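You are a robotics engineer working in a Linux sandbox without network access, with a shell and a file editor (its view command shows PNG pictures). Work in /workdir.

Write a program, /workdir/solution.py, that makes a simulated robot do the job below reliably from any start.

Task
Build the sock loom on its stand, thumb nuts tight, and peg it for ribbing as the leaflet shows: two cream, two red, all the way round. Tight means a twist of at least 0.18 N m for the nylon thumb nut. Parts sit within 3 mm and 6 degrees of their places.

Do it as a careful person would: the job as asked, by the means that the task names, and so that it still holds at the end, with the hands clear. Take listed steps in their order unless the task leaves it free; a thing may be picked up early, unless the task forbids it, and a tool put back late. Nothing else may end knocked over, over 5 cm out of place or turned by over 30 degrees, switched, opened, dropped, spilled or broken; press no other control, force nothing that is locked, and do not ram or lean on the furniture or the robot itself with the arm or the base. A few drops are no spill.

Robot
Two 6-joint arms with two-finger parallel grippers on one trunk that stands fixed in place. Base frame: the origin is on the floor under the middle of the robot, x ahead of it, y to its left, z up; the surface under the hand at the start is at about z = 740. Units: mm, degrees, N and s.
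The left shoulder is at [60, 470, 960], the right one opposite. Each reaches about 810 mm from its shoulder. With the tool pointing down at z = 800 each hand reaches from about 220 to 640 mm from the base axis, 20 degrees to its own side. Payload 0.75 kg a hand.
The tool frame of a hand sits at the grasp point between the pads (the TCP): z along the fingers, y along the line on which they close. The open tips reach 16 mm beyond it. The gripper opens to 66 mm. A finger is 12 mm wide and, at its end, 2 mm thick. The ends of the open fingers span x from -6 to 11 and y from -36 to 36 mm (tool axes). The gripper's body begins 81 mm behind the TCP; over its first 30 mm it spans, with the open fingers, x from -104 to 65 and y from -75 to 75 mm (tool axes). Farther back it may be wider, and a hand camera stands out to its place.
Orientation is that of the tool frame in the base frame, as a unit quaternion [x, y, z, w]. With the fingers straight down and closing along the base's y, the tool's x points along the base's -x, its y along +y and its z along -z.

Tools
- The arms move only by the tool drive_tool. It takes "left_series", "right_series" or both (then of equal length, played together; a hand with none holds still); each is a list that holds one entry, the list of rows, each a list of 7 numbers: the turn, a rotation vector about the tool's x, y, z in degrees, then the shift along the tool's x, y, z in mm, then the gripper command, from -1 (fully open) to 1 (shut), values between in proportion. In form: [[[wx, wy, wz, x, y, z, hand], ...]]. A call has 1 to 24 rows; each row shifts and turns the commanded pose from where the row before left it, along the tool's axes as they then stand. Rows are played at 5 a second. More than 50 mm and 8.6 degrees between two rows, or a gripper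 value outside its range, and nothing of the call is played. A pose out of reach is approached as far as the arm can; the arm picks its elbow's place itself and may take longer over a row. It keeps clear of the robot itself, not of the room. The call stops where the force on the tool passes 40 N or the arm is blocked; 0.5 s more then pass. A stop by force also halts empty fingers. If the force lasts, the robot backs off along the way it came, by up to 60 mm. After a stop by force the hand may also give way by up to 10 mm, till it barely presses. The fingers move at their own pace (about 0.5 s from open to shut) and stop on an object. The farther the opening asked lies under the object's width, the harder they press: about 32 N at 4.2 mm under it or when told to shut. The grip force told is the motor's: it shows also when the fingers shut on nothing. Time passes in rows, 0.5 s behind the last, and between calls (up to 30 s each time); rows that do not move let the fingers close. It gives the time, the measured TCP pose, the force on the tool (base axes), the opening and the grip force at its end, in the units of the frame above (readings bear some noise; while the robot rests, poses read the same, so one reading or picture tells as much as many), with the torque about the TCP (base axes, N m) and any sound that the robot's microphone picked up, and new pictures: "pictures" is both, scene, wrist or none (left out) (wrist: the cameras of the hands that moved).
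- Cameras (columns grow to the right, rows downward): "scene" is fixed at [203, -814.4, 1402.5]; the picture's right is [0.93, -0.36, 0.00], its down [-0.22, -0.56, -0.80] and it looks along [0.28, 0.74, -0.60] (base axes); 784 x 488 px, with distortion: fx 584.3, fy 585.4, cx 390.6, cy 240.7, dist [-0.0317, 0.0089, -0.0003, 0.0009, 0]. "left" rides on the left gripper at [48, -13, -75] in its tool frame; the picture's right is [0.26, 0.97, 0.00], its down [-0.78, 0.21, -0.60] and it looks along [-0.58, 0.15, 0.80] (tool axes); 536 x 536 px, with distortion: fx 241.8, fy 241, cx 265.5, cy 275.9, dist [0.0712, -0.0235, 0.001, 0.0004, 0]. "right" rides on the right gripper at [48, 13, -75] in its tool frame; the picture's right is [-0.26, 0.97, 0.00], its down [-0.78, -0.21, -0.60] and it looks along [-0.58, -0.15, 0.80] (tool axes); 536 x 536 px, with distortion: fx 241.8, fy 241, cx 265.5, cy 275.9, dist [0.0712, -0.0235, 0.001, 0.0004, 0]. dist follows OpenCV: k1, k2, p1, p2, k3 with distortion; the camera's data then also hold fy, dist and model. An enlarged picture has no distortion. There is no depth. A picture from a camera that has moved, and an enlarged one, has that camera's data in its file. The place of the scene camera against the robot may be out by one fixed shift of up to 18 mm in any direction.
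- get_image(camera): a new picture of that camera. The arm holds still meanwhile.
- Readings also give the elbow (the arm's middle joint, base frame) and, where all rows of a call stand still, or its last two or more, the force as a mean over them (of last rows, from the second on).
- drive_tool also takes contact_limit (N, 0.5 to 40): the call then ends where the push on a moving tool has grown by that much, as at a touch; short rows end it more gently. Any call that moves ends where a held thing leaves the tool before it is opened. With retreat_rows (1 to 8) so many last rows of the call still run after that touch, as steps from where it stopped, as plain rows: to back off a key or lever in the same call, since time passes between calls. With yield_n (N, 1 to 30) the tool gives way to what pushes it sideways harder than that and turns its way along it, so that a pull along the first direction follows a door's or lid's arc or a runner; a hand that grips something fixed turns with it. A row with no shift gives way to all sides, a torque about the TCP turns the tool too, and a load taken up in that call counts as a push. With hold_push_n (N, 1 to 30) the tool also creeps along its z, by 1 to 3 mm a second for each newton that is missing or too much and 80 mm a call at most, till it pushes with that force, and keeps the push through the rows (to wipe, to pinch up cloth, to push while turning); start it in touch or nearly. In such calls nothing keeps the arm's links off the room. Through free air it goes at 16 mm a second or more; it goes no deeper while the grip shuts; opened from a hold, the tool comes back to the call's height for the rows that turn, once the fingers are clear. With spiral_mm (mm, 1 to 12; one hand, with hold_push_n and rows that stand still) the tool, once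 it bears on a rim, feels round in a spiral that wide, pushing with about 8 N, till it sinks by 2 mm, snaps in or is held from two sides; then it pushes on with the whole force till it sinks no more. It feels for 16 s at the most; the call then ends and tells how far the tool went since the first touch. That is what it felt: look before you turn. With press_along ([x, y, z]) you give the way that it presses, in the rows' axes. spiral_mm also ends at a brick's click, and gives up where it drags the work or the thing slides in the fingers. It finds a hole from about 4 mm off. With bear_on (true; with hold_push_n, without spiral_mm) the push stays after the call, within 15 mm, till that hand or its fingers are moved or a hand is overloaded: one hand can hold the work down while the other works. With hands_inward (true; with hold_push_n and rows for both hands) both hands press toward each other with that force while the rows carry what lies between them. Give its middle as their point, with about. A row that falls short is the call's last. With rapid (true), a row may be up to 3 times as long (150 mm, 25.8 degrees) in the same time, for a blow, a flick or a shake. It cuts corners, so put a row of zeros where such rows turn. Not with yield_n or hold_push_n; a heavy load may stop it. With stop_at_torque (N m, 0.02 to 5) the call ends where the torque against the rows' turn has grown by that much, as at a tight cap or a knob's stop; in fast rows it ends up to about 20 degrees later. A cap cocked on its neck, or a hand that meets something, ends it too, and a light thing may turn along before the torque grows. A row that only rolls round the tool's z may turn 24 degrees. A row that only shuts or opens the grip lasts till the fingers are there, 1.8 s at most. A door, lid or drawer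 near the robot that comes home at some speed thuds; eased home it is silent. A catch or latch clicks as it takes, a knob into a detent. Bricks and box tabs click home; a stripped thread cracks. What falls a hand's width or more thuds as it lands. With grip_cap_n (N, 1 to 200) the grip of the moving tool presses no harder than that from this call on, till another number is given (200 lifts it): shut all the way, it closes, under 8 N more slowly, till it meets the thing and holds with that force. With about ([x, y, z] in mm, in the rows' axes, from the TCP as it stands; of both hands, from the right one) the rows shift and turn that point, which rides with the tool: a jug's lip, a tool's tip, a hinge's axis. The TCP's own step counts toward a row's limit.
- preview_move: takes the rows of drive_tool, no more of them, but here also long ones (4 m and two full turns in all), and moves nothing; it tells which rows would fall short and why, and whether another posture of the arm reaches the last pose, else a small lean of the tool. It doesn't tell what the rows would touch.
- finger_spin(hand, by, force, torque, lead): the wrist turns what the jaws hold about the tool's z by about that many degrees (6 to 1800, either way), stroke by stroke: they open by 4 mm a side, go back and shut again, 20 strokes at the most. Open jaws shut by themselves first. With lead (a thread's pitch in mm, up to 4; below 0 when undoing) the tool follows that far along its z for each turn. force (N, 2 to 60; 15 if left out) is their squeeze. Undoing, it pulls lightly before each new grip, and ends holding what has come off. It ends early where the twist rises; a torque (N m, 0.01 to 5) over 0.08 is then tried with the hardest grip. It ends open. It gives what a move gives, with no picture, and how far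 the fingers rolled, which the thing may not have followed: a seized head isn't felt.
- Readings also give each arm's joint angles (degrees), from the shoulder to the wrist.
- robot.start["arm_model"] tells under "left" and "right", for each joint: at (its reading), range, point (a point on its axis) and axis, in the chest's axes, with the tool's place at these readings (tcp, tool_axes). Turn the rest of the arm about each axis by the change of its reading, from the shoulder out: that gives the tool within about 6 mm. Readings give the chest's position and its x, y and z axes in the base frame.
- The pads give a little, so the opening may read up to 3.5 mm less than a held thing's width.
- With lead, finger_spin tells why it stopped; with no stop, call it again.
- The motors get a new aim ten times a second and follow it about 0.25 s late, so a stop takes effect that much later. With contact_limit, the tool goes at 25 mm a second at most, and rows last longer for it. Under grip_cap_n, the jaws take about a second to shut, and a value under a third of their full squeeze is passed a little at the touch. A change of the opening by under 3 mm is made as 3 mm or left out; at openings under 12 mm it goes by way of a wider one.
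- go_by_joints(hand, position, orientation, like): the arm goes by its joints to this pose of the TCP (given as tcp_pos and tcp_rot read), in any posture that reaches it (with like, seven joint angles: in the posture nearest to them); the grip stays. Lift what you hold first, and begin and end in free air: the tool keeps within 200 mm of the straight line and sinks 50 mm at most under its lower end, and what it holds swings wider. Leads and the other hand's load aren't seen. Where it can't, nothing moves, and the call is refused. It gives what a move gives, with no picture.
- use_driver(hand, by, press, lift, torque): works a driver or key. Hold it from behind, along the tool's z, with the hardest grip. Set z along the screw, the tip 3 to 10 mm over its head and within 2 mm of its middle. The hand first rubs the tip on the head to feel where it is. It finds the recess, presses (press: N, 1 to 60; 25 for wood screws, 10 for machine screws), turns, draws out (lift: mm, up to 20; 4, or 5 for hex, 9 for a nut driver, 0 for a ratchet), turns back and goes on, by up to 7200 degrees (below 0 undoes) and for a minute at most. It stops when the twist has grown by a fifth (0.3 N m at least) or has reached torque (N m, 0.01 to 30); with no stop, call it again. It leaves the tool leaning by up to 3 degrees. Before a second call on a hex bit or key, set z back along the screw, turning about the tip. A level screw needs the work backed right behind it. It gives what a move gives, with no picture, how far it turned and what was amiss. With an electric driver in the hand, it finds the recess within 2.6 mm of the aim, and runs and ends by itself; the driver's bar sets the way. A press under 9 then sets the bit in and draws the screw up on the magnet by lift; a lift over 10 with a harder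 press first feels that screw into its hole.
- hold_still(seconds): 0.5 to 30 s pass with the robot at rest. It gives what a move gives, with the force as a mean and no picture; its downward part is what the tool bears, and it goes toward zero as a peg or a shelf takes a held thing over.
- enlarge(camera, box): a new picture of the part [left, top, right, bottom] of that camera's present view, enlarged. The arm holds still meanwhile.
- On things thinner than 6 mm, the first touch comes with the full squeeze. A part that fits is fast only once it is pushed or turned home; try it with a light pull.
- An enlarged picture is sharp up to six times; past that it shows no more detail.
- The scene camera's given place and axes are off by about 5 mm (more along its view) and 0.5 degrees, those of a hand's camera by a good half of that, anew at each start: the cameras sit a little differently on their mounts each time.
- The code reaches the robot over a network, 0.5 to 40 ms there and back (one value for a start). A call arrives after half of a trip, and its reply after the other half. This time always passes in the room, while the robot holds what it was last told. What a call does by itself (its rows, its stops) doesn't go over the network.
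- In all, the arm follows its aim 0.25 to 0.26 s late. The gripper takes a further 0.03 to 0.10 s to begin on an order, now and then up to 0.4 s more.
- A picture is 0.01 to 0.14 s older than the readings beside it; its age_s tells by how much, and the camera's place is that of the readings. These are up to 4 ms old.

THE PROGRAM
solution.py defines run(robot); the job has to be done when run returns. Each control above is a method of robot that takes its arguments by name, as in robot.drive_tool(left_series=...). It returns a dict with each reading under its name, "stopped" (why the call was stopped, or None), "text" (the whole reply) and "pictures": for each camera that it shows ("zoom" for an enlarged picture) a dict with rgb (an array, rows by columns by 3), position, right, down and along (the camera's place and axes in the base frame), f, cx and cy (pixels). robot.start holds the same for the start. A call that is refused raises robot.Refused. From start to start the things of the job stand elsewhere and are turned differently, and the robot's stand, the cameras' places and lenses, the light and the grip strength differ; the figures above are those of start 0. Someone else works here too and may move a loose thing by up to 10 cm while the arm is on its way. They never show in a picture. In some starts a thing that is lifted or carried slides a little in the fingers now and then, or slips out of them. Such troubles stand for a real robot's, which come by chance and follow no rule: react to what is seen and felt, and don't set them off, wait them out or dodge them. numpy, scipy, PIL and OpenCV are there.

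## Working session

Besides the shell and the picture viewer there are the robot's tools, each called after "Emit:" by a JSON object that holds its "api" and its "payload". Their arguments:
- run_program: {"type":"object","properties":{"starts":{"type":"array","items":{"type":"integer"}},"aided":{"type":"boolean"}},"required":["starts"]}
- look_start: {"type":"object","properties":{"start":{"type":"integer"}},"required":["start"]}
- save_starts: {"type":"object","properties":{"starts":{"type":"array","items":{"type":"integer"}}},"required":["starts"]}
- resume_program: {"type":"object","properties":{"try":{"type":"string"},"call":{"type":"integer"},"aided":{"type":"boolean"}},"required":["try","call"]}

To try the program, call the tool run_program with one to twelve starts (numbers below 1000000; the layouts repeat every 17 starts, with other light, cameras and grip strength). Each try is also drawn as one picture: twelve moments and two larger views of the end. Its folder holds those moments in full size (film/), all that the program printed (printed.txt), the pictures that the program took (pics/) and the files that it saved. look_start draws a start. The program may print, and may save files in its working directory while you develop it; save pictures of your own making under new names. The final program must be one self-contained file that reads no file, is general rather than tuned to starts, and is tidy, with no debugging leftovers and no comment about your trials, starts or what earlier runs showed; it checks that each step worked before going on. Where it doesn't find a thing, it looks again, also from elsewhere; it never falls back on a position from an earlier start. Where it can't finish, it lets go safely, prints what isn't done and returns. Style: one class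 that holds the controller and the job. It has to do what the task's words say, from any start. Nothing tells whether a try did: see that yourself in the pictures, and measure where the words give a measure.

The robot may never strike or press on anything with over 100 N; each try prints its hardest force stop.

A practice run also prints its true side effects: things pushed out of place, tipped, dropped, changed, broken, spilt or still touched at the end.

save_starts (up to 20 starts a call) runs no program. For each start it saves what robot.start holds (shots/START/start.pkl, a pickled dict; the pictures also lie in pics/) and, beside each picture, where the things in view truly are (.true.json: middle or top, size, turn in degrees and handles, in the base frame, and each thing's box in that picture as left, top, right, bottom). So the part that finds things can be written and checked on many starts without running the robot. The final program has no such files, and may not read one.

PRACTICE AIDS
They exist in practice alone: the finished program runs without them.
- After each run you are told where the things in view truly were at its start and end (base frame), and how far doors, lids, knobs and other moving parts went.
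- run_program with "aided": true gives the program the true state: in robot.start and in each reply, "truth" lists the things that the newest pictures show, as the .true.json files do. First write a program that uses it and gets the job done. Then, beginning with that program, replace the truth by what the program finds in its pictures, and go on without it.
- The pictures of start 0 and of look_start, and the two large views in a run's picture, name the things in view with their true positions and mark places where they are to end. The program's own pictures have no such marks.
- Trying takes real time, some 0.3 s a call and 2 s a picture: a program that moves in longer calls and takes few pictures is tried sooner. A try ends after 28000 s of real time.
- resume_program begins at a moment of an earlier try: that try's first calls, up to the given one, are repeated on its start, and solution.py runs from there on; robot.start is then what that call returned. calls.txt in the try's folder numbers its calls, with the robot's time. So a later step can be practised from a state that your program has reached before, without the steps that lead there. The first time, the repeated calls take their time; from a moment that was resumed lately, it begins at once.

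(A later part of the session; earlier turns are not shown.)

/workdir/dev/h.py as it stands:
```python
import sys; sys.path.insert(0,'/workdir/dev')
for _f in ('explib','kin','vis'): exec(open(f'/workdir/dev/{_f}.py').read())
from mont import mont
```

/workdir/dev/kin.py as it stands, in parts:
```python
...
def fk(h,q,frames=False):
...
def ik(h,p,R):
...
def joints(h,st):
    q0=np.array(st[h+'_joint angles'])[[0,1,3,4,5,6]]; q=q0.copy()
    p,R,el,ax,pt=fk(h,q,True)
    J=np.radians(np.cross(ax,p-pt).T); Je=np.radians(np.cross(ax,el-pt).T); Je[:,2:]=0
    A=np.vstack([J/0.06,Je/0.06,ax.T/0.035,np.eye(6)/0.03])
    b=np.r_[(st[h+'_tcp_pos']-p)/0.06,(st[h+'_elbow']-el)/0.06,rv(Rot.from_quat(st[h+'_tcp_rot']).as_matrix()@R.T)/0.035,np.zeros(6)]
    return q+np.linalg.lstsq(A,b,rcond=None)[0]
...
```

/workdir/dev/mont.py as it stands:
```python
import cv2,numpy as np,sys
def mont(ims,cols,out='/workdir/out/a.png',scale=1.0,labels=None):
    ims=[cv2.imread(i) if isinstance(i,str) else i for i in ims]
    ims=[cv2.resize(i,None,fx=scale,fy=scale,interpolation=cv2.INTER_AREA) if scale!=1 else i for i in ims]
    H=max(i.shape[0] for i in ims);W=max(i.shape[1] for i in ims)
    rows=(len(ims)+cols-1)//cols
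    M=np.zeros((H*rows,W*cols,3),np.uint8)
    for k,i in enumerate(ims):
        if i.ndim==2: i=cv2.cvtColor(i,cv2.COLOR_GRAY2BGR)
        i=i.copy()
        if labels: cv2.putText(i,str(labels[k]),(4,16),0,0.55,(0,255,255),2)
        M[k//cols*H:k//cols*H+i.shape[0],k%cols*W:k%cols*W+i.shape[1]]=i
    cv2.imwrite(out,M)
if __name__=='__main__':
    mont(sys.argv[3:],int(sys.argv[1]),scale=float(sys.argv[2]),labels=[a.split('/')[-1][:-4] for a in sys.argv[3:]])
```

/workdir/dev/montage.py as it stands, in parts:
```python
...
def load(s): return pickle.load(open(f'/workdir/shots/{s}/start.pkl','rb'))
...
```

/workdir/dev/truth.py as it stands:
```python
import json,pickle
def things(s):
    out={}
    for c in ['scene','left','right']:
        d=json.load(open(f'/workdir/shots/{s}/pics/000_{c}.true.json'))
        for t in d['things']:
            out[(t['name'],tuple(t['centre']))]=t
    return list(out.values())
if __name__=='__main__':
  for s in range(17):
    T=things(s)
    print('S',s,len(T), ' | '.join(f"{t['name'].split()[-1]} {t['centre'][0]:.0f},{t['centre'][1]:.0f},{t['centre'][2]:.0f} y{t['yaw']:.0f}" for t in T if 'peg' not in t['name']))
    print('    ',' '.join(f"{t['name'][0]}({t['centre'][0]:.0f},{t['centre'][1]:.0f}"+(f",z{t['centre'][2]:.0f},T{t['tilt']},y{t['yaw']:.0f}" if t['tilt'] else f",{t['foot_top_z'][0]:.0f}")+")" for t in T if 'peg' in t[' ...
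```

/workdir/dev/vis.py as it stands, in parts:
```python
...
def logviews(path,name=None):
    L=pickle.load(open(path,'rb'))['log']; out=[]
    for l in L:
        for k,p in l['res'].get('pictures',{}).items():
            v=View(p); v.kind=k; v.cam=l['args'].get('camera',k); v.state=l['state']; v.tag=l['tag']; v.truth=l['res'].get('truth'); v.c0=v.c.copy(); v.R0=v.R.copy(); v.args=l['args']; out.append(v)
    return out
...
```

```bash
cd /workdir; cat dev/vis.py
```

```text
from scipy.optimize import least_squares
from scipy import ndimage as ni
def expm(w): return Rot.from_rotvec(w,degrees=True).as_matrix()
class View:
    def __init__(s,p):
        s.rgb=p['rgb']; s.c=np.array(p['position'],float)
        u,_,vt=np.linalg.svd(np.array([p['right'],p['down'],p['along']],float).T); s.R=u@vt
        s.f=np.array([p['f'],p.get('fy',p['f'])]); s.pp=np.array([p['cx'],p['cy']]); s.dist=np.array(p.get('dist',np.zeros(5)),float)
        s.img=cv2.GaussianBlur(s.rgb.astype('f4'),(0,0),0.8)
    def pix(s,C):
        x,y=C[...,0]/C[...,2],C[...,1]/C[...,2]; r2=np.minimum(x*x+y*y,3.0); k1,k2,p1,p2,_=s.dist
        k=1+k1*r2+k2*r2*r2
        return np.stack([x*k+2*p1*x*y+p2*(r2+2*x*x),y*k+p1*(r2+2*y*y)+2*p2*x*y],-1)*s.f+s.pp
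    def project(s,P): return s.pix((np.asarray(P,float)-s.c)@s.R)
    def rays(s,px):
        K=np.array([[s.f[0],0,s.pp[0]],[0,s.f[1],s.pp[1]],[0,0,1]])
        n=cv2.undistortPoints(np.array(px,float).reshape(-1,1,2),K,s.dist).reshape(-1,2)
        return np.c_[n,np.ones(len(n))]@s.R.T
    def on(s,px,z):
        d=s.rays(px); return s.c+d*((z-s.c[2])/d[:,2])[:,None]
def hidden(P,c,boxes):
    d=c-P; d=np.where(abs(d)<1e-9,1e-9,d); out=np.zeros(len(P),bool)
    for lo,hi in boxes:
        a=(np.array(lo)+.08-P)/d; b=(np.array(hi)-.08-P)/d
        t0=np.minimum(a,b).max(1); t1=np.maximum(a,b).min(1)
        out|=(t1>np.maximum(t0,0))
    return out
def seg(a,b,n):
    a=np.array(a,float);b=np.array(b,float); t=(np.arange(n)+.5)/n
    return a+np.outer(t,b-a),np.tile((b-a)/np.linalg.norm(b-a),(n,1))
def circ(c,r,n):
    a=np.arange(n)*2*np.pi/n; z=0*a
    return np.array(c)+r*np.c_[np.cos(a),np.sin(a),z],np.c_[-np.sin(a),np.cos(a),z]
def rect(x0,x1,y0,y1,z,nx,ny):
    return [seg((x0,y0,z),(x1,y0,z),nx),seg((x0,y1,z),(x1,y1,z),nx),seg((x0,y0,z),(x0,y1,z),ny),seg((x1,y0,z),(x1,y1,z),ny)]
def stack(L): return np.vstack([a for a,b in L]),np.vstack([b for a,b in L])
def measure(v,px,n,reach):
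    t=np.arange(-reach-1,reach+1.01,0.5); tg=np.c_[-n[:,1],n[:,0]]
    prof=0
    for o in (-1.5,0,1.5):
        q=(px[:,None]+n[:,None]*t[None,:,None]+o*tg[:,None]).astype('f4')
        prof=prof+cv2.remap(v.img,q[...,0],q[...,1],cv2.INTER_LINEAR,borderMode=cv2.BORDER_REPLICATE)/3
    g=np.linalg.norm(prof[:,2:]-prof[:,:-2],axis=2); tt=t[1:-1]
    peak=(g[:,1:-1]>=g[:,2:])&(g[:,1:-1]>g[:,:-2])
    sc=np.where(peak,np.sqrt(g[:,1:-1])*np.exp(-.5*(tt[1:-1]/(reach*.8))**2),0)
    k=sc.argmax(1)+1; i=np.arange(len(px))
    a,b,c=g[i,k-1],g[i,k],g[i,k+1]
    off=tt[k]+.5*np.clip(.5*(a-c)/np.minimum(a-2*b+c,-1e-6),-.5,.5)
    dark=np.minimum(prof[i,np.maximum(k-4,0)].max(1),prof[i,np.minimum(k+6,len(t)-1)].max(1))
    return off,np.where(sc.max(1)>0,b,0),dark
def samples(v,P,T):
    px=v.project(P); d=v.project(P+T*.2)-px; d/=np.linalg.norm(d,axis=1)[:,None]+1e-9
    H,W=v.rgb.shape[:2]
    ok=(((P-v.c)@v.R)[:,2]>10)&(px[:,0]>3)&(px[:,0]<W-4)&(px[:,1]>3)&(px[:,1]<H-4)
    return px,np.c_[-d[:,1],d[:,0]],ok
def draw(v,px,col=(0,255,255),im=None,sc=1):
    if im is None: im=cv2.resize(v.rgb[:,:,::-1],None,fx=sc,fy=sc,interpolation=cv2.INTER_CUBIC)
    for p in px:
        if abs(p).max()<3000: cv2.circle(im,tuple(int(a) for a in np.round(((p+.5)*sc-.5)*8)),7,col,-1,cv2.LINE_AA,3)
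    return im
def bundle(views,model,g0,fixed,reaches=(8,5,3,2,2),minG=5,verbose=True):
    """views have poses in the object's frame; fits poses and free geometry"""
    g=dict(g0); free=[k for k in g if k not in fixed]
    for reach in reaches:
        obs=[]
        P,T,boxes=model(g)
        for v in views:
            px,n,ok=samples(v,P,T); ok&=~hidden(P,v.c,boxes)
            off,G,dark=measure(v,px[ok],n[ok],reach); good=G>minG; idx=np.nonzero(ok)[0][good]
            obs.append((idx,(px[ok]+n[ok]*off[:,None])[good],n[idx]))
        def res(x):
            gg=dict(g); gg.update({k:g[k]+x[i] for i,k in enumerate(free)}); P=model(gg)[0]; out=[x[:len(free)]*.05]
            for i,(v,(idx,m,n)) in enumerate(zip(views,obs)):
                y=x[len(free)+6*i:][:6]
                out.append(((v.pix((P[idx]-v.c-y[:3])@(expm(y[3:])@v.R))-m)*n).sum(1))
            return np.concatenate(out)
        f=least_squares(res,np.zeros(len(free)+6*len(views)),loss='cauchy',f_scale=max(.4,reach/6),max_nfev=25,diff_step=None)
        g.update({k:g[k]+f.x[i] for i,k in enumerate(free)})
        for i,v in enumerate(views):
            y=f.x[len(free)+6*i:][:6]; v.c=v.c+y[:3]; v.R=expm(y[3:])@v.R
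    if verbose: print({k:round(float(g[k]),2) for k in free},'med res',np.median(abs(f.fun)),len(f.fun))
    return g
def pnp(v,P,px):
    def res(y): return (v.pix((np.array(P,float)-v.c-y[:3])@(expm(y[3:])@v.R))-np.array(px)).ravel()
    f=least_squares(res,np.zeros(6),loss='soft_l1'); v.c=v.c+f.x[:3]; v.R=expm(f.x[3:])@v.R
    return abs(f.fun).mean()
def logviews(path,name=None):
    L=pickle.load(open(path,'rb'))['log']; out=[]
    for l in L:
        for k,p in l['res'].get('pictures',{}).items():
            v=View(p); v.kind=k; v.cam=l['args'].get('camera',k); v.state=l['state']; v.tag=l['tag']; v.truth=l['res'].get('truth'); v.c0=v.c.copy(); v.R0=v.R.copy(); v.args=l['args']; out.append(v)
    return out
def barmodel(g):
    w,L,h,fl,a,b=22,75,g['h'],g['fl'],g['a'],g['b']; E=[]
    for y0,y1,n in ((-L,-b,8),(-a,a,12),(b,L,8)): E+=rect(-w,w,y0,y1,h,10,n)
    for s in (-1,1):
        E+=rect(-w,w,s*a,s*b,fl,10,6)
        for y in (a,b):
            for x in (-w,w): E.append(seg((x,s*y,fl),(x,s*y,h),5))
        for x in (-w,w): E.append(seg((x,s*L,0),(x,s*L,h),6))
        E.append(circ((g['hx'],s*g['hy'],h),g['hr'],20)); E.append(circ((g['sx'],s*g['sy'],g['sh']),g['sr'],12))
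    E+=rect(-w,w,-L,L,0,6,20)
    return (*stack(E),[((-w,-L,0),(w,L,fl)),((-w,-L,0),(w,-b,h)),((-w,-a,0),(w,a,h)),((-w,b,0),(w,L,h))])
GBAR=dict(h=29,a=24.5,b=47.5,hx=12,hy=12,sx=-6,sy=36,fl=10,hr=4.15,sr=2,sh=39)
def railmodel(g):
    E=rect(-11,11,-112,112,20,5,36)+rect(-11,11,-112,112,0,4,16)
    for s in (-1,1):
        for x in (-11,11): E.append(seg((x,s*112,0),(x,s*112,20),4))
        E+=[circ((0,s*g['p1'],20),g['hr'],14),circ((0,s*g['p2'],20),g['hr'],14),circ((0,s*g['p3'],20),g['sr'],14)]
    return (*stack(E),[((-11,-112,0),(11,112,20))])
GRAIL=dict(p1=12,p2=36,p3=76,hr=4.15,sr=3.8)
def coarse(v,model,g,span=6,step=.5,yaws=np.arange(-6,6.1,1.5)):
    """turns the camera about its own centre till the model's edges lie on the picture's"""
    P,T,B=model(g); k=~hidden(P,v.c,B); P,T=P[k],T[k]
    sig=max(1,v.f[0]*np.radians(step)*.7); im=cv2.GaussianBlur(v.img,(0,0),sig)
    gx,gy=cv2.Sobel(im,cv2.CV_32F,1,0)*sig/8,cv2.Sobel(im,cv2.CV_32F,0,1)*sig/8
    H,W=im.shape[:2]; best=(-1,); R0=v.R.copy(); los=P.mean(0)-v.c; los/=np.linalg.norm(los)
    e1=np.cross(los,[1,.3,0]); e1/=np.linalg.norm(e1); e2=np.cross(los,e1)
    a=np.arange(-span,span+.01,step); Ws=np.array([x*e1+y*e2 for x in a for y in a]); M=expm(Ws)
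    for yaw in yaws:
        v.R=expm(los*yaw)@R0; _,n,_=samples(v,P,T)
        C=np.einsum('pj,mjk->mpk',P-v.c,M@v.R); px=np.round(v.pix(C)).astype(int)
        ok=(px[...,0]>=0)&(px[...,0]<W)&(px[...,1]>=0)&(px[...,1]<H)&(C[...,2]>10); u,w=np.clip(px[...,0],0,W-1),np.clip(px[...,1],0,H-1)
        s=(np.minimum(np.linalg.norm(gx[w,u]*n[:,0,None]+gy[w,u]*n[:,1,None],axis=-1),12)*ok).sum(1)
        if s.max()>best[0]: best=(s.max(),M[s.argmax()]@v.R)
    v.R=best[1]
def place(model,poses):
    def m(g):
        P,T,B=model(g); Ps=[];Ts=[];Bs=[]
        for R,t in poses:
            Ps.append(P@R.T+t);Ts.append(T@R.T)
            if abs(abs(R[0,0]*R[0,1]))<.01: Bs+=[(np.minimum(R@lo+t,R@hi+t),np.maximum(R@lo+t,R@hi+t)) for lo,hi in np.array(B,float)]
        return np.vstack(Ps),np.vstack(Ts),Bs
    return m
def standmodel(g):
    X,Y=g['X'],g['Y']; t,H,fx,fy,ix,iy,my,mz=[g[k] for k in 't H fx fy ix iy my mz'.split()]
    E=rect(-X,X,-Y,Y,t,24,30)+rect(-g['X0'],g['X0'],-g['Y0'],g['Y0'],0,16,20)+rect(-fx,fx,-fy,fy,H,20,24)+rect(-ix,ix,-iy,iy,H,20,24)
    for s in (-1,1):
        E+=[seg((-ix,s*my,mz),(ix,s*my,mz),20),seg((-ix,s*g['my0'],t),(ix,s*g['my0'],t),16),seg((-ix,s*g['iy0'],t),(ix,s*g['iy0'],t),16)]
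        for u in (-1,1): E.append(seg((u*g['ix0'],s*my,t),(u*g['ix0'],s*iy,t),8))
    B=[((-X,-Y,0),(X,Y,t)),((-ix,-my,0),(ix,my,mz)),((-fx,-fy,0),(fx,-iy,H)),((-fx,iy,0),(fx,fy,H)),((-fx,-fy,0),(-ix,fy,H)),((ix,-fy,0),(fx,fy,H))]
    return (*stack(E),B)
def calib(h,obs):
    """obs: (state,c0,R0,c,R)"""
    pre=[]
    for st,c0,R0,c,R in obs:
        q=joints(h,st); p,Rt=fk(h,q); pre.append((q,Rt.T@(c0-p),Rt.T@R0,c,R))
    def res(x):
        out=[]
        for q,lc,lR,c,R in pre:
            p2,R2=fk(h,q+x[:6]); out.append(np.r_[p2+R2@(lc+x[6:9])-c,3*rv(R2@expm(x[9:12])@lR@R.T)])
        return np.array(out)
    f=least_squares(lambda x:np.r_[res(x).ravel(),x*np.r_[.5,.5,.5,.15,.3,.1,[.2]*3,[1.5]*3]],np.zeros(12),loss='cauchy')
    return f.x,res(f.x)
def correct(v,x):
    h=v.cam; q=joints(h,v.state); p,Rt=fk(h,q); p2,R2=fk(h,q+x[:6])
    v.c=p2+R2@(Rt.T@(v.c0-p)+x[6:9]); v.R=R2@expm(x[9:12])@Rt.T@v.R0; v.tp,v.tR=p2,R2
def lathe(prof,c,rings=(),dens=1.5):
    """outline samples of a solid of revolution about z, seen from c; prof: (z,r) pairs"""
    Ps=[];Ts=[]; rho=np.hypot(c[0],c[1]); az=np.arctan2(c[1],c[0])
    for (z0,r0),(z1,r1) in zip(prof[:-1],prof[1:]):
        if z1-z0<.5: continue
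        k=(r0+(r1-r0)/(z1-z0)*(c[2]-z0))/rho
        if abs(k)<1:
            for s in (-1,1):
                a=az+s*np.arccos(k); e=np.array([np.cos(a),np.sin(a),0])
                P,T=seg(e*r0+[0,0,z0],e*r1+[0,0,z1],max(1,int((z1-z0)/dens))); Ps.append(P);Ts.append(T)
    for i,(z,r) in enumerate(prof):
        P,T=circ((0,0,z),r,24); e=(P-[0,0,z])/r; d=c-P
        lo=(z-prof[i-1][0],prof[i-1][1]-r) if i else (0,-1); hi=(prof[i+1][0]-z,r-prof[i+1][1]) if i+1<len(prof) else (0,1)
        f0=(d*e).sum(1)*lo[0]+d[:,2]*lo[1]>0; f1=(d*e).sum(1)*hi[0]+d[:,2]*hi[1]>0
        k=(f0|f1) if i in rings else f0!=f1
        Ps.append(P[k]);Ts.append(T[k])
    P,T=np.vstack(Ps),np.vstack(Ts)
    d=c-P; d/=np.linalg.norm(d,axis=1)[:,None]; Q=P[:,None]+d[:,None]*np.arange(.7,50,.7)[None,:,None]
    zs,rs=np.array(prof).T
    ins=np.hypot(Q[...,0],Q[...,1])<np.interp(Q[...,2],zs+np.arange(len(zs))*1e-6,rs,left=0,right=0)-.1
    k=~ins.any(1)
    return P[k],T[k]
def fingermodel(g,w):
    E=[]
    for s,k in ((-1,'m'),(1,'p')):
        def P(x,u,z): return (x,s*(w/2+u),z)
        a,b,z=g['xa'+k],g['xb'+k],g['z'+k]
        E+=[seg(P(a+g['a1'+k]*2,g['u1'+k]+g['b1'+k]*2,z-2),P(a+g['a1'+k]*22,g['u1'+k]+g['b1'+k]*22,z-22),14),
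            seg(P(a-1,g['u2'+k],z),P(b+1,g['u2'+k],z),8),
            seg(P(b+g['a3'+k]*2,g['u3'+k]+g['b3'+k]*2,z-2),P(b+g['a3'+k]*30,g['u3'+k]+g['b3'+k]*30,z-30),14)]
    return stack(E)
def intool(v,h):
    p=np.array(v.state[h+'_tcp_pos']); R=Rot.from_quat(v.state[h+'_tcp_rot']).as_matrix()
    return R.T@(v.c0-p),R.T@v.R0
```

View /workdir/start0/pics/000_scene.png

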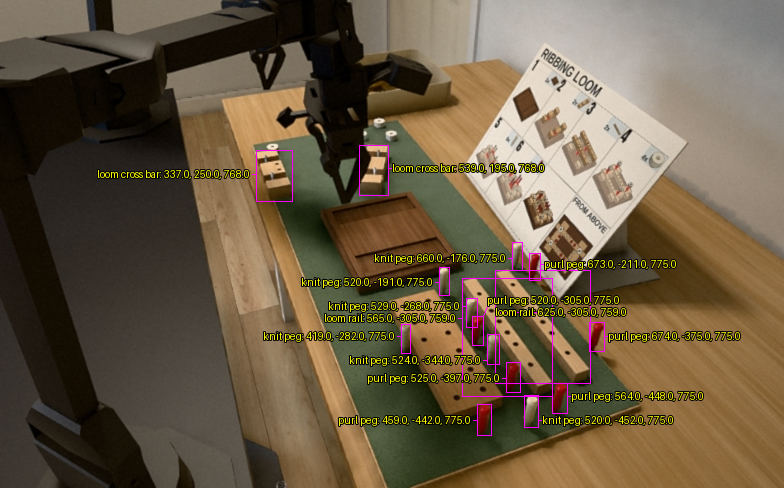

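```bash
cd /workdir; python3 dev/truth.py; cat shots/0/pics/000_scene.true.json | head -c 2500
```

```text
S 0 16 bar 337,250,768 y179 | bar 539,195,768 y-26 | rail 565,-305,759 y-90 | rail 625,-305,759 y-90
     k(419,-282,749) k(524,-344,749) p(674,-375,749) p(459,-442,749) k(520,-191,749) k(520,-452,749) p(525,-397,749) p(564,-448,749) k(529,-268,749) k(660,-176,749) p(520,-305,749) p(673,-211,749)
S 1 16 bar 450,260,768 y-90 | bar 367,360,768 y90 | rail 515,-205,759 y-90 | rail 575,-205,759 y-90
     k(396,-115,755) k(366,-294,749) p(610,-251,749) p(442,-349,749) k(386,-390,740) k(619,-292,749) p(510,-349,749) p(382,-338,749) k(465,-181,749) k(463,-231,749) p(467,-136,749) p(367,-252,749)
S 2 16 bar 427,216,768 y-83 | bar 500,295,768 y-90 | rail 565,-255,759 y-90 | rail 542,-425,759 y-5
     k(610,-162,749) k(616,-267,749) p(519,-161,749) p(516,-201,749) k(645,-297,749) k(685,-252,740) p(492,-134,749) p(526,-238,749) k(622,-345,749) k(636,-208,749) p(641,-152,749) p(447,-135,749)
S 3 16 bar 345,227,768 y-130 | bar 595,258,768 y-178 | rail 491,-257,759 y88 | rail 575,-255,759 y-90
     k(472,-417,749) k(528,-273,749) p(390,-438,740) p(524,-400,749) k(529,-367,749) k(382,-136,749) p(434,-345,755) p(634,-251,740) k(368,-213,749) k(635,-296,740) p(367,-330,749) p(608,-147,749)
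S 4 16 bar 550,236,768 y84 | bar 370,243,768 y-86 | rail 515,-205,759 y-90 | rail 575,-205,759 y-90
     k(355,-73,z755,T88,y-136) k(475,-182,749) p(484,-349,749) p(368,-138,749) k(609,-120,749) k(478,-258,749) p(435,-341,749) p(411,-378,749) k(618,-228,749) k(376,-359,749) p(466,-132,749) p(480,-313,749)
S 5 16 bar 453,195,768 y-102 | bar 571,333,768 y-57 | rail 515,-255,759 y-90 | rail 575,-255,759 y-90
     k(657,-284,z746,T88,y90) k(369,-146,749) p(611,-227,749) p(614,-321,749) k(367,-189,749) k(475,-329,749) p(472,-173,749) p(424,-403,749) k(421,-444,740) k(441,-132,749) p(407,-129,749) p(366,-273,749)
S 6 16 bar 450,210,768 y-90 | bar 293,237,768 y178 | rail 515,-255,759 y-90 | rail 575,-255,759 y-90
     k(428,-372,749) k(460,-194,749) p(424,-138,749) p(475,-353,749) k(507,-410,749) k(481,-240,749) p(617,-158,749) p(628,-306,749) k(439,-421,749) k(367,-196,749) p(461,-151,749) p(374,-439,740)
S 7 16 bar 313,362,768 y-2 | bar 481,363,768 y-81 | rail 523,-193,759 y92 | rail 575,-205,759 y-90
     k(524,-341,749) k(366,-197,749) p(441,-326,749) p(423,-368,749) k(396,-295,755) k(481,-336,749) p(612,-166,749) p(484,-137,749) k(485,-372,749) k(473,-285,749) p(480,-77,749) p(481,-240,749)
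S 8 16 bar 411,287,768 y-96 | bar 450,395,768 y-90 | rail 515,-155,759 y-90 | rail 575,-155,759 y-90
     k(612,-205,749) k(612,-146,749) p(471,-120,749) p(371,-166,749) k(340,-213,z755,T88,y83) k(476,-213,749) p(456,-321,749) p(396,-137,755) k(407,-27,749) k(381,-356,z746,T88,y168) p(477,-283,749) p(420,-286,749)
S 9 16 bar 542,58,768 y4 | bar 359,260,768 y82 | rail 457,-373,759 y-94 | rail 525,-305,759 y-90
     k(491,-195,749) k(316,-352,749) p(492,-227,749) p(384,-359,755) k(407,-465,749) k(383,-183,749) p(452,-214,749) p(323,-471,749) k(356,-442,749) k(574,-362,749) p(416,-224,749) p(364,-493,740)
S 10 16 bar 450,210,768 y-90 | bar 336,290,768 y-97 | rail 515,-255,759 y-90 | rail 622,-317,759 y-120
     k(617,-127,749) k(475,-423,749) p(407,-386,749) p(459,-149,749) k(380,-441,740) k(551,-187,749) p(435,-201,755) p(479,-185,749) k(477,-353,749) k(465,-241,749) p(561,-149,749) p(587,-183,749)
S 11 16 bar 566,208,768 y-168 | bar 430,237,768 y-83 | rail 515,-305,759 y-90 | rail 586,-199,759 y-107
     k(344,-343,z755,T88,y-91) k(368,-391,749) p(371,-469,749) p(342,-262,z755,T88,y98) k(365,-435,749) k(476,-217,749) p(593,-378,749) p(601,-333,749) k(462,-311,749) k(438,-456,749) p(402,-177,749) p(472,-401,749)
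S 12 16 bar 370,208,768 y58 | bar 600,251,768 y85 | rail 565,-305,759 y-90 | rail 621,-211,759 y-84
     k(482,-177,749) k(675,-336,749) p(504,-445,749) p(531,-413,749) k(611,-376,749) k(435,-488,740) p(529,-294,749) p(566,-442,749) k(471,-437,749) k(519,-237,749) p(531,-200,749) p(416,-232,749)
S 13 16 bar 514,291,768 y128 | bar 334,394,768 y-163 | rail 565,-205,759 y-90 | rail 625,-205,759 y-90
     k(667,-116,749) k(437,-391,740) p(530,-190,749) p(520,-280,749) k(564,-338,749) k(523,-362,749) p(417,-144,749) p(483,-79,749) k(484,-188,755) k(526,-146,749) p(484,-115,755) p(512,-224,749)
S 14 16 bar 397,317,768 y-108 | bar 590,221,768 y-2 | rail 515,-205,759 y-90 | rail 562,-229,759 y90 | nut 493,433,757 y-79
     k(422,-80,749) p(376,-373,749) p(510,-364,749) k(457,-81,749) k(476,-377,749) p(618,-117,749) p(479,-339,749) k(483,-308,749) k(365,-114,749) p(468,-157,749) p(624,-259,749)
S 15 16 bar 373,246,768 y-80 | bar 286,18,768 y-6 | rail 515,-305,759 y-90 | rail 603,-372,759 y86
     k(553,-224,749) k(472,-434,749) p(468,-300,749) p(562,-422,749) k(370,-439,749) k(420,-432,749) p(422,-176,749) p(373,-187,749) k(532,-445,749) k(485,-466,749) p(477,-255,749) p(475,-346,749)
S 16 16 bar 463,80,768 y95 | bar 340,177,768 y76 | rail 465,-355,759 y-90 | rail 522,-244,759 y81
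     k(555,-427,749) k(320,-293,749) p(428,-337,749) p(331,-492,749) k(414,-301,749) k(363,-523,749) p(435,-557,z746,T88,y10) p(419,-243,749) k(428,-380,749) k(378,-491,749) p(445,-490,749) p(420,-442,749)
{"time_s": 0.0, "things": [{"name": "loom cross bar", "centre": [337.0, 250.0, 768.0], "size": [44.0, 150.0, 39.0], "yaw": 179.0, "tilt": 0, "foot_top_z": [749.0, 788.0], "box": [256, 150, 292, 201]}, {"name": "loom cross bar", "centre": [539.0, 195.0, 768.0], "size": [44.0, 150.0, 39.0], "yaw": -26.0, "tilt": 0, "foot_top_z": [749.0, 788.0], "box": [359, 145, 388, 195]}, {"name": "loom rail", "centre": [565.0, -305.0, 759.0], "size": [224.0, 22.0, 20.0], "yaw": -90.0, "tilt": 0, "foot_top_z": [749.0, 769.0], "box": [462, 278, 552, 396]}, {"name": "loom rail", "centre": [625.0, -305.0, 759.0], "size": [224.0, 22.0, 20.0], "yaw": -90.0, "tilt": 0, "foot_top_z": [749.0, 769.0], "box": [495, 270, 590, 383]}, {"name": "knit peg", "centre": [419.0, -282.0, 775.0], "size": [14.0, 14.0, 53.0], "yaw": -128.0, "tilt": 0, "foot_top_z": [749.0, 802.0], "box": [401, 324, 410, 353]}, {"name": "knit peg", "centre": [524.0, -344.0, 775.0], "size": [14.0, 14.0, 53.0], "yaw": 154.0, "tilt": 0, "foot_top_z": [749.0, 802.0], "box": [487, 334, 499, 364]}, {"name": "purl peg", "centre": [674.0, -375.0, 775.0], "size": [14.0, 14.0, 53.0], "yaw": 180.0, "tilt": 0, "foot_top_z": [749.0, 802.0], "box": [589, 322, 604, 351]}, {"name": "purl peg", "centre": [459.0, -442.0, 775.0], "size": [14.0, 14.0, 53.0], "yaw": 81.0, "tilt": 0, "foot_top_z": [749.0, 802.0], "box": [477, 404, 491, 435]}, {"name": "knit peg", "centre": [520.0, -191.0, 775.0], "size": [14.0, 14.0, 53.0], "yaw": -63.0, "tilt": 0, "foot_top_z": [749.0, 802.0], "box": [439, 267, 449, 295]}, {"name": "knit peg", "centre": [520.0, -452.0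, 775.0], "size": [14.0, 14.0, 53.0], "yaw": 54.0, "tilt": 0, "foot_top_z": [749.0, 802.0], "box": [524, 395, 538, 427]}, {"name": "purl peg", "centre": [525.0, -397.0, 775.0], "size": [14.0, 14.0, 53.0], "yaw": -128.0, "tilt": 0, "foot_top_z": [749.0, 802.0], "box": [506, 362, 520, 392]}, {"name": "purl peg", "centre": [564.0, -448.0, 775.0], "size": [14.0, 14.0, 53.0], "yaw": 131.0, "tilt": 0, "foot_top_z": [749.0, 802.0], "box": [552, 383, 567, 413]}, {"name": "knit peg", "centre": [529.0, -268.0, 775.0], "size": [14.0, 14.0, 53.0], "yaw": -111.0, "tilt": 0, "foot_top_z": [749.0, 802.0], "box": [466, 298, 477, 327]}, {"name": "knit peg", "centre": [660.0, -176.0, 775.0], "size": [14.0, 14.0, 53.0], "yaw": 178.0, "tilt": 0, "foot_top_z": [749.0, 802.0], "box": [512, 242, 522, 270]}, {"name": "purl peg", "centre": [520.0, -305.0, 775.0], "size": [14.0, 14.0, 53.0], "yaw": -61.0, "tilt":
```

```bash
cd /workdir; cat dev/e4.py; cat > dev/b1.py <<'E'
exec(open('/workdir/dev/h.py').read())
L=pickle.load(open('runs/007_start0/log.pkl','rb'))['log']
print(len(L)); h='right'
A=[];B=[]
for l in L:
    if l['name']!='drive_tool': continue
    st=l['state']
    for h in ('right',):
        q=joints(h,st); qc=ik(h,*l['cmd'][h]); p,R,el,ax,pt=fk(h,q,True)
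        tau=np.cross(ax,p-pt)@np.array(st[h+'_wrist_force'])/1000+ax@np.array(st[h+'_torque'])
        A.append(qc-q);B.append(tau)
A=np.array(A);B=np.array(B)
for i in range(6):
    k=np.polyfit(A[:,i],B[:,i],1); print(i,k,np.std(B[:,i]-np.polyval(k,A[:,i])),np.percentile(A[:,i],[2,25,50,75,98]))
V=logviews('runs/006_start10/log.pkl')
print([(i,v.tag,v.kind,v.cam,round(v.f[0])) for i,v in enumerate(V)])
print(L[3]['res']['text'])
E
python3 dev/b1.py
```

```text
def run(robot):
    x=X(robot); rng=np.random.default_rng(int(robot.start['left_tcp_pos'][0]*10))
    safe(x,'left',[330,400,1000],tool(-10)); h='right'
    D=np.array([.3,.75,.45,.25,.35,.45]); out=[]
    def play(qs,tag):
        rows=[]
        for q in qs: p,R=fk(h,q); rows+=x.rows(h,p,R,49,8.5); x.cmd[h]=(p,R)
        x.call('drive_tool',tag,right_series=[rows],pictures='none'); return joints(h,x.last)
    for trial in range(9):
        R=tool(rng.uniform(0,60),rng.uniform(10,25)); p=np.array([420,-130,900])+rng.uniform(-30,30,3); qt=ik(h,p,R)
        for name in ('A','slow','B1','B2','B3'):
            q=play([ik(h,p+[0,0,20]+rng.uniform(-4,4,3),R)]*1 if name!='A' else list(np.linspace(ik(h,*x.cmd[h]),ik(h,p+[0,0,20],R),12)),'pre')
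            sg=np.sign(qt-q)
            if name=='A': qs=list(np.linspace(q+sg*D,qt+sg*D,3))
            if name=='slow': qs=list(np.linspace(q+sg*D,qt+sg*D,10))
            if name=='B1': qs=[qt+sg*D*a for a in (2.5,-2.2,1.9,-1.6,1.3,-1,.7,0)]
            if name=='B2': qs=[qt+sg*D*a for a in (1.8,1.8,-1.5,-1.5,1.25,1.25,-1,-1,.8,.8,-.6,-.6,0)]
            if name=='B3': qs=[qt+sg*D*a for a in (4,-3.6,3.2,-2.8,2.4,-2,1.7,-1.4,1.1,-.8,0)]
            q=play(qs,name); out.append((name,0,qt,q,qt))
            if name in('A','slow'):
                for it in range(3):
                    e=qt-q; sg=np.sign(e)*(abs(e)>.06)
                    q0=q; q=play([qt+sg*D] if name=='A' else [qt+sg*D*1.6,qt],name); out.append((name,it+1,qt,q,q0))
    pickle.dump(out,open('fr.pkl','wb'))Traceback (most recent call last):
  File "/workdir/dev/b1.py", line 2, in <module>
    L=pickle.load(open('runs/007_start0/log.pkl','rb'))['log']
                  ~~~~^^^^^^^^^^^^^^^^^^^^^^^^^^^^^^^^
FileNotFoundError: [Errno 2] No such file or directory: 'runs/007_start0/log.pkl'
```

```bash
cd /workdir; ls runs/*/*.pkl; sed -i 's#runs/007_start0/log.pkl#runs/006_start8/log.pkl#' dev/b1.py; python3 dev/b1.py
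```

```text
runs/004_start6/log.pkl
runs/005_start0/log.pkl
runs/005_start10/log.pkl
runs/005_start6/log.pkl
runs/005_start8/log.pkl
runs/006_start10/log.pkl
runs/006_start8/log.pkl
runs/007_start0/fr.pkl
runs/007_start6/fr.pkl
107
0 [-0.04  0.03] 0.30814260135738336 [-0.42 -0.21 -0.15  0.18  0.3 ]
1 [0.03 0.29] 0.9667164688232532 [-1.42  0.04  0.43  0.53  1.01]
2 [-0.14  0.3 ] 2.1876422466376435 [-0.83 -0.62 -0.46 -0.07  1.39]
3 [-0.09 -0.03] 0.13006375965847045 [-0.6  -0.55 -0.05  0.01  0.51]
4 [-0.15  0.3 ] 1.8561546260273414 [-1.04 -0.03  0.08  0.15  0.63]
5 [-0.   -0.05] 0.06371876389112335 [-0.69  0.11  0.21  0.38 31.15]
[(0, 'rails', 'right', 'right', 242), (1, 'rails', 'right', 'right', 242), (2, 'rails', 'right', 'right', 242), (3, 'rails', 'right', 'right', 242), (4, 'rails', 'right', 'right', 242), (5, 'fingers', 'zoom', 'right', 556), (6, 'fingers', 'zoom', 'right', 556), (7, 'fingers', 'zoom', 'right', 556), (8, 'fingers', 'zoom', 'right', 556), (9, 'fingers', 'zoom', 'right', 556), (10, 'peg', 'right', 'right', 242), (11, 'peg', 'zoom', 'right', 817), (12, 'peg', 'right', 'right', 242), (13, 'peg', 'zoom', 'right', 817), (14, 'stand', 'right', 'right', 242), (15, 'stand', 'zoom', 'right', 398), (16, 'stand', 'right', 'right', 242), (17, 'stand', 'zoom', 'right', 398), (18, 'stand', 'right', 'right', 242), (19, 'stand', 'zoom', 'right', 398), (20, 'stand', 'right', 'right', 242), (21, 'stand', 'zoom', 'right', 398), (22, 'stand', 'right', 'right', 242), (23, 'stand', 'zoom', 'right', 398), (24, 'stand', 'left', 'left', 242), (25, 'stand', 'zoom', 'left', 398), (26, 'stand', 'left', 'left', 242), (27, 'stand', 'zoom', 'left', 398), (28, 'stand', 'left', 'left', 242), (29, 'stand', 'zoom', 'left', 398), (30, 'stand', 'left', 'left', 242), (31, 'stand', 'zoom',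 'left', 398), (32, 'nuts', 'left', 'left', 242), (33, 'fingers', 'zoom', 'left', 556), (34, 'fingers', 'zoom', 'left', 556), (35, 'fingers', 'zoom', 'left', 556), (36, 'fingers', 'zoom', 'left', 556), (37, 'fingers', 'zoom', 'left', 556), (38, 'side', 'left', 'left', 242), (39, 'side', 'zoom', 'left', 506), (40, 'side', 'left', 'left', 242), (41, 'side', 'zoom', 'left', 506), (42, 'side', 'left', 'left', 242), (43, 'side', 'zoom', 'left', 506), (44, 'side', 'left', 'left', 242), (45, 'side', 'zoom', 'left', 506), (46, 'side', 'left', 'left', 242), (47, 'side', 'zoom', 'left', 506)]
time: 7.6
left_tcp_pos: [328.5, 398.5, 998.4]
left_tcp_rot: [0.086, 0.996, -0.002, -0.002]
left_wrist_force: [5.0, -2.1, 0.7]
left_torque: [0.05, 0.09, 0.03]
left_width: 66.1
left_grip_force: 0.1
left_joint angles: [14.7, -13.8, 0.0, 116.8, 0.3, 77.2, 4.7]
left_elbow: [46.0, 474.2, 1266.2]
right_tcp_pos: [512.7, -153.3, 881.9]
right_tcp_rot: [0.707, -0.707, -0.002, -0.001]
right_wrist_force: [-12.2, -8.2, -0.6]
right_torque: [0.05, -0.01, -0.1]
right_width: 66.1
right_grip_force: 0.1
right_joint angles: [34.9, 45.6, 0.0, 53.2, 0.2, 81.2, -55.2]
right_elbow: [269.9, -323.8, 1127.9]
right joints allow a turn about the tool's z of: [230.0, -120.0]
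chest position: [0.1, 0.1, 960.0]
chest axes: [[1.0, 0.0, 0.0], [0.0, 1.0, 0.0], [0.0, 0.0, 1.0]]
```

```bash
cd /workdir; cat > dev/b2.py <<'E'
exec(open('/workdir/dev/h.py').read())
V=logviews('runs/006_start10/log.pkl'); W=logviews('runs/006_start8/log.pkl')
mont([V[i].rgb[:,:,::-1] for i in (14,24,32,39,41,43)],3,scale=.95)
E
python3 dev/b2.py
```

```text
(no output)
```

View /workdir/out/a.png

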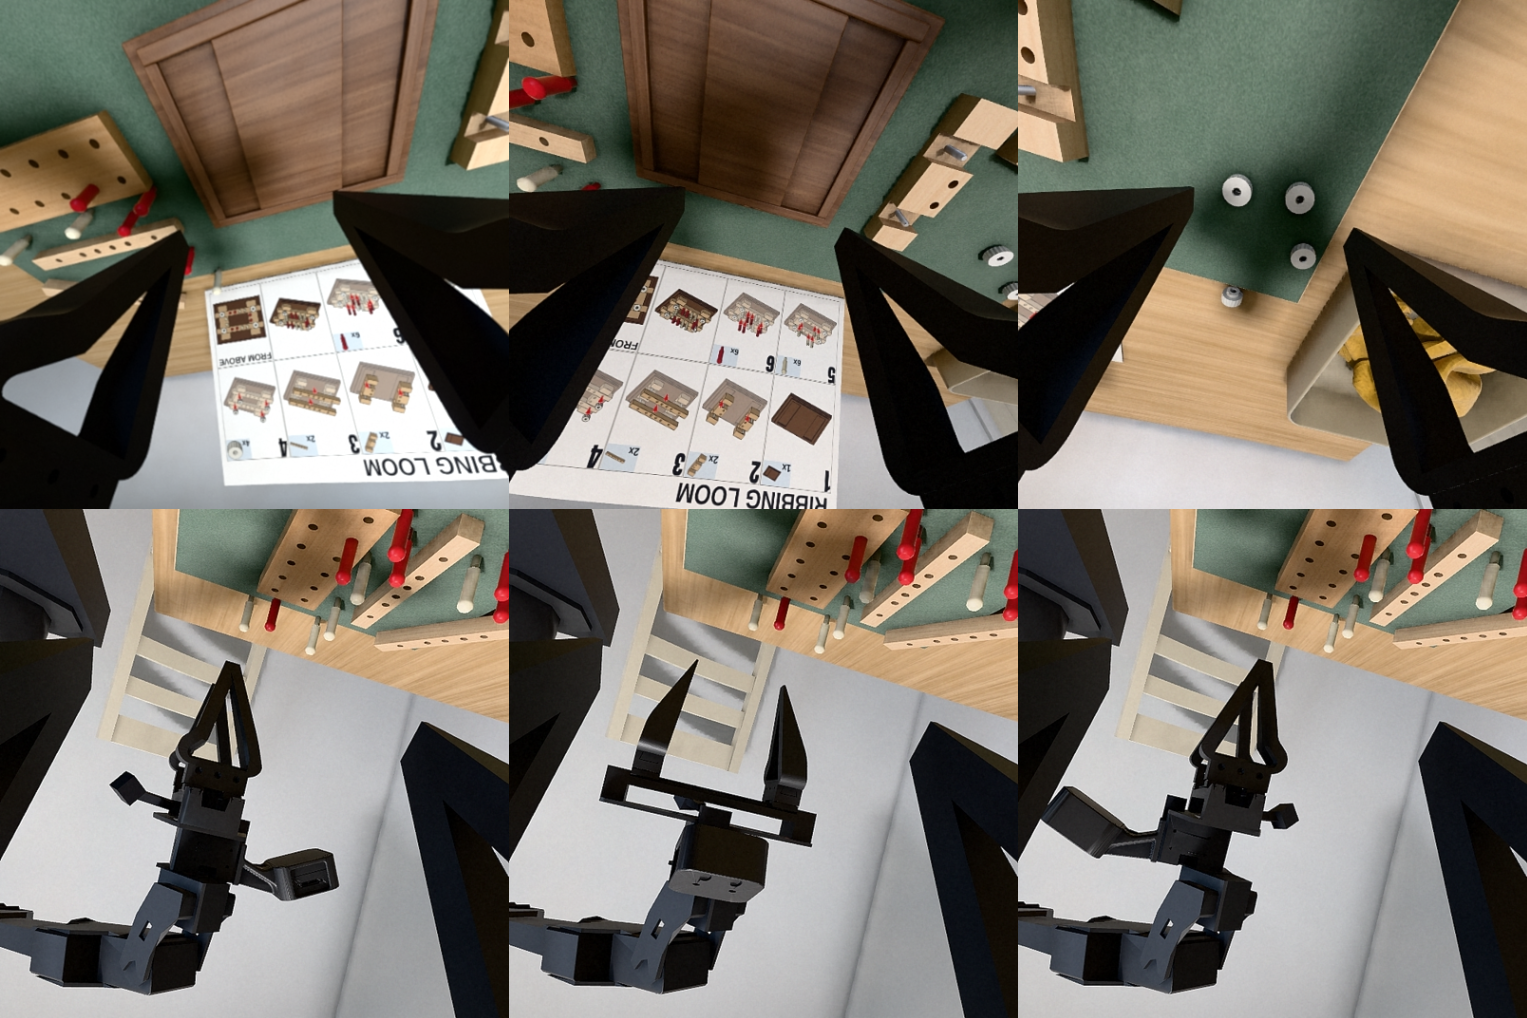

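```bash
cd /workdir; cat > dev/b3.py <<'E'
exec(open('/workdir/dev/h.py').read())
L=pickle.load(open('runs/006_start10/log.pkl','rb'))['log']
n=0
for i,l in enumerate(L):
    if l['name']=='enlarge':
        r=l['res']; p=r['pictures']['zoom']
        if n<1: print(list(r), {k:v for k,v in p.items() if k!='rgb'}, r['text'])
        h=l['args']['camera']
        print(l['args']['box'],p['rgb'].shape,round(p['f'],1),round(p['cx'],1),round(p['cy'],1),p.get('fy'),L[i-1]['name'],L[i-1]['state']['time'],l['state']['time'],np.array(l['state'][h+'_tcp_pos'])-L[i-1]['state'][h+'_tcp_pos'], round(l['real'],2))
        n+=1
        if n>9: break
S=pickle.load(open('shots/0/start.pkl','rb')); print(list(S)); print({k:v for k,v in S['pictures']['left'].items() if k!='rgb'})
E
python3 dev/b3.py
```

```text
['stopped', 'text', '2.30 times; it has an f, cx and cy of its own', 'truth', 'pictures'] {'position': array([ 434.1, -128.3,  975.8]), 'right': array([ 0.57,  0.82, -0.  ]), 'down': array([ 0.66, -0.46,  0.59]), 'along': array([ 0.49, -0.34, -0.81]), 'f': 555.9, 'cx': 262.6, 'cy': 263.6, 'age_s': 0.105} 2.30 times; it has an f, cx and cy of its own
[150, 160, 386, 396] (536, 536, 3) 555.9 262.6 263.6 None drive_tool 27.0 27.0 [0. 0. 0.] 1.31
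[150, 160, 386, 396] (536, 536, 3) 555.9 262.6 263.6 None drive_tool 28.8 28.8 [0. 0. 0.] 1.22
[150, 160, 386, 396] (536, 536, 3) 555.9 262.6 263.6 None drive_tool 30.5 30.5 [0. 0. 0.] 1.21
[150, 160, 386, 396] (536, 536, 3) 555.9 262.6 263.6 None drive_tool 32.2 32.2 [0. 0. 0.] 1.3
[150, 160, 386, 396] (536, 536, 3) 555.9 262.6 263.6 None drive_tool 34.0 34.0 [0. 0. 0.] 1.12
[188, 156, 348, 316] (536, 536, 3) 816.6 259.8 400.5 None get_image 39.1 39.1 [0. 0. 0.] 1.11
[199, 156, 359, 316] (536, 536, 3) 817.0 223.4 400.4 None get_image 42.8 42.8 [0. 0. 0.] 0.98
[100, 0, 436, 336] (536, 536, 3) 397.6 264.3 435.7 None get_image 46.0 46.0 [0. 0. 0.] 1.13
[100, 0, 436, 336] (536, 536, 3) 397.6 264.3 435.7 None get_image 50.5 50.5 [0. 0. 0.] 1.07
[100, 0, 436, 336] (536, 536, 3) 397.6 264.3 435.7 None get_image 53.1 53.1 [0. 0. 0.] 1.1
['stopped', 'text', 'time', 'left_tcp_pos', 'left_tcp_rot', 'left_wrist_force', 'left_torque', 'left_width', 'left_grip_force', 'left_joint angles', 'left_elbow', 'right_tcp_pos', 'right_tcp_rot', 'right_wrist_force', 'right_torque', 'right_width', 'right_grip_force', 'right_joint angles', 'right_elbow', 'chest position', 'chest axes', 'pictures', 'arm_model']
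{'position': array([ 281.6,  116.2, 1098.2]), 'right': array([-0.26,  0.97,  0.02]), 'down': array([0.78, 0.19, 0.59]), 'along': array([ 0.57,  0.17, -0.81]), 'f': 241.8, 'cx': 265.5, 'cy': 275.9, 'fy': 241.0, 'dist': array([ 0.07, -0.02,  0.  ,  0.  ,  0.  ]), 'model': 'radial', 'age_s': 0.019}
```

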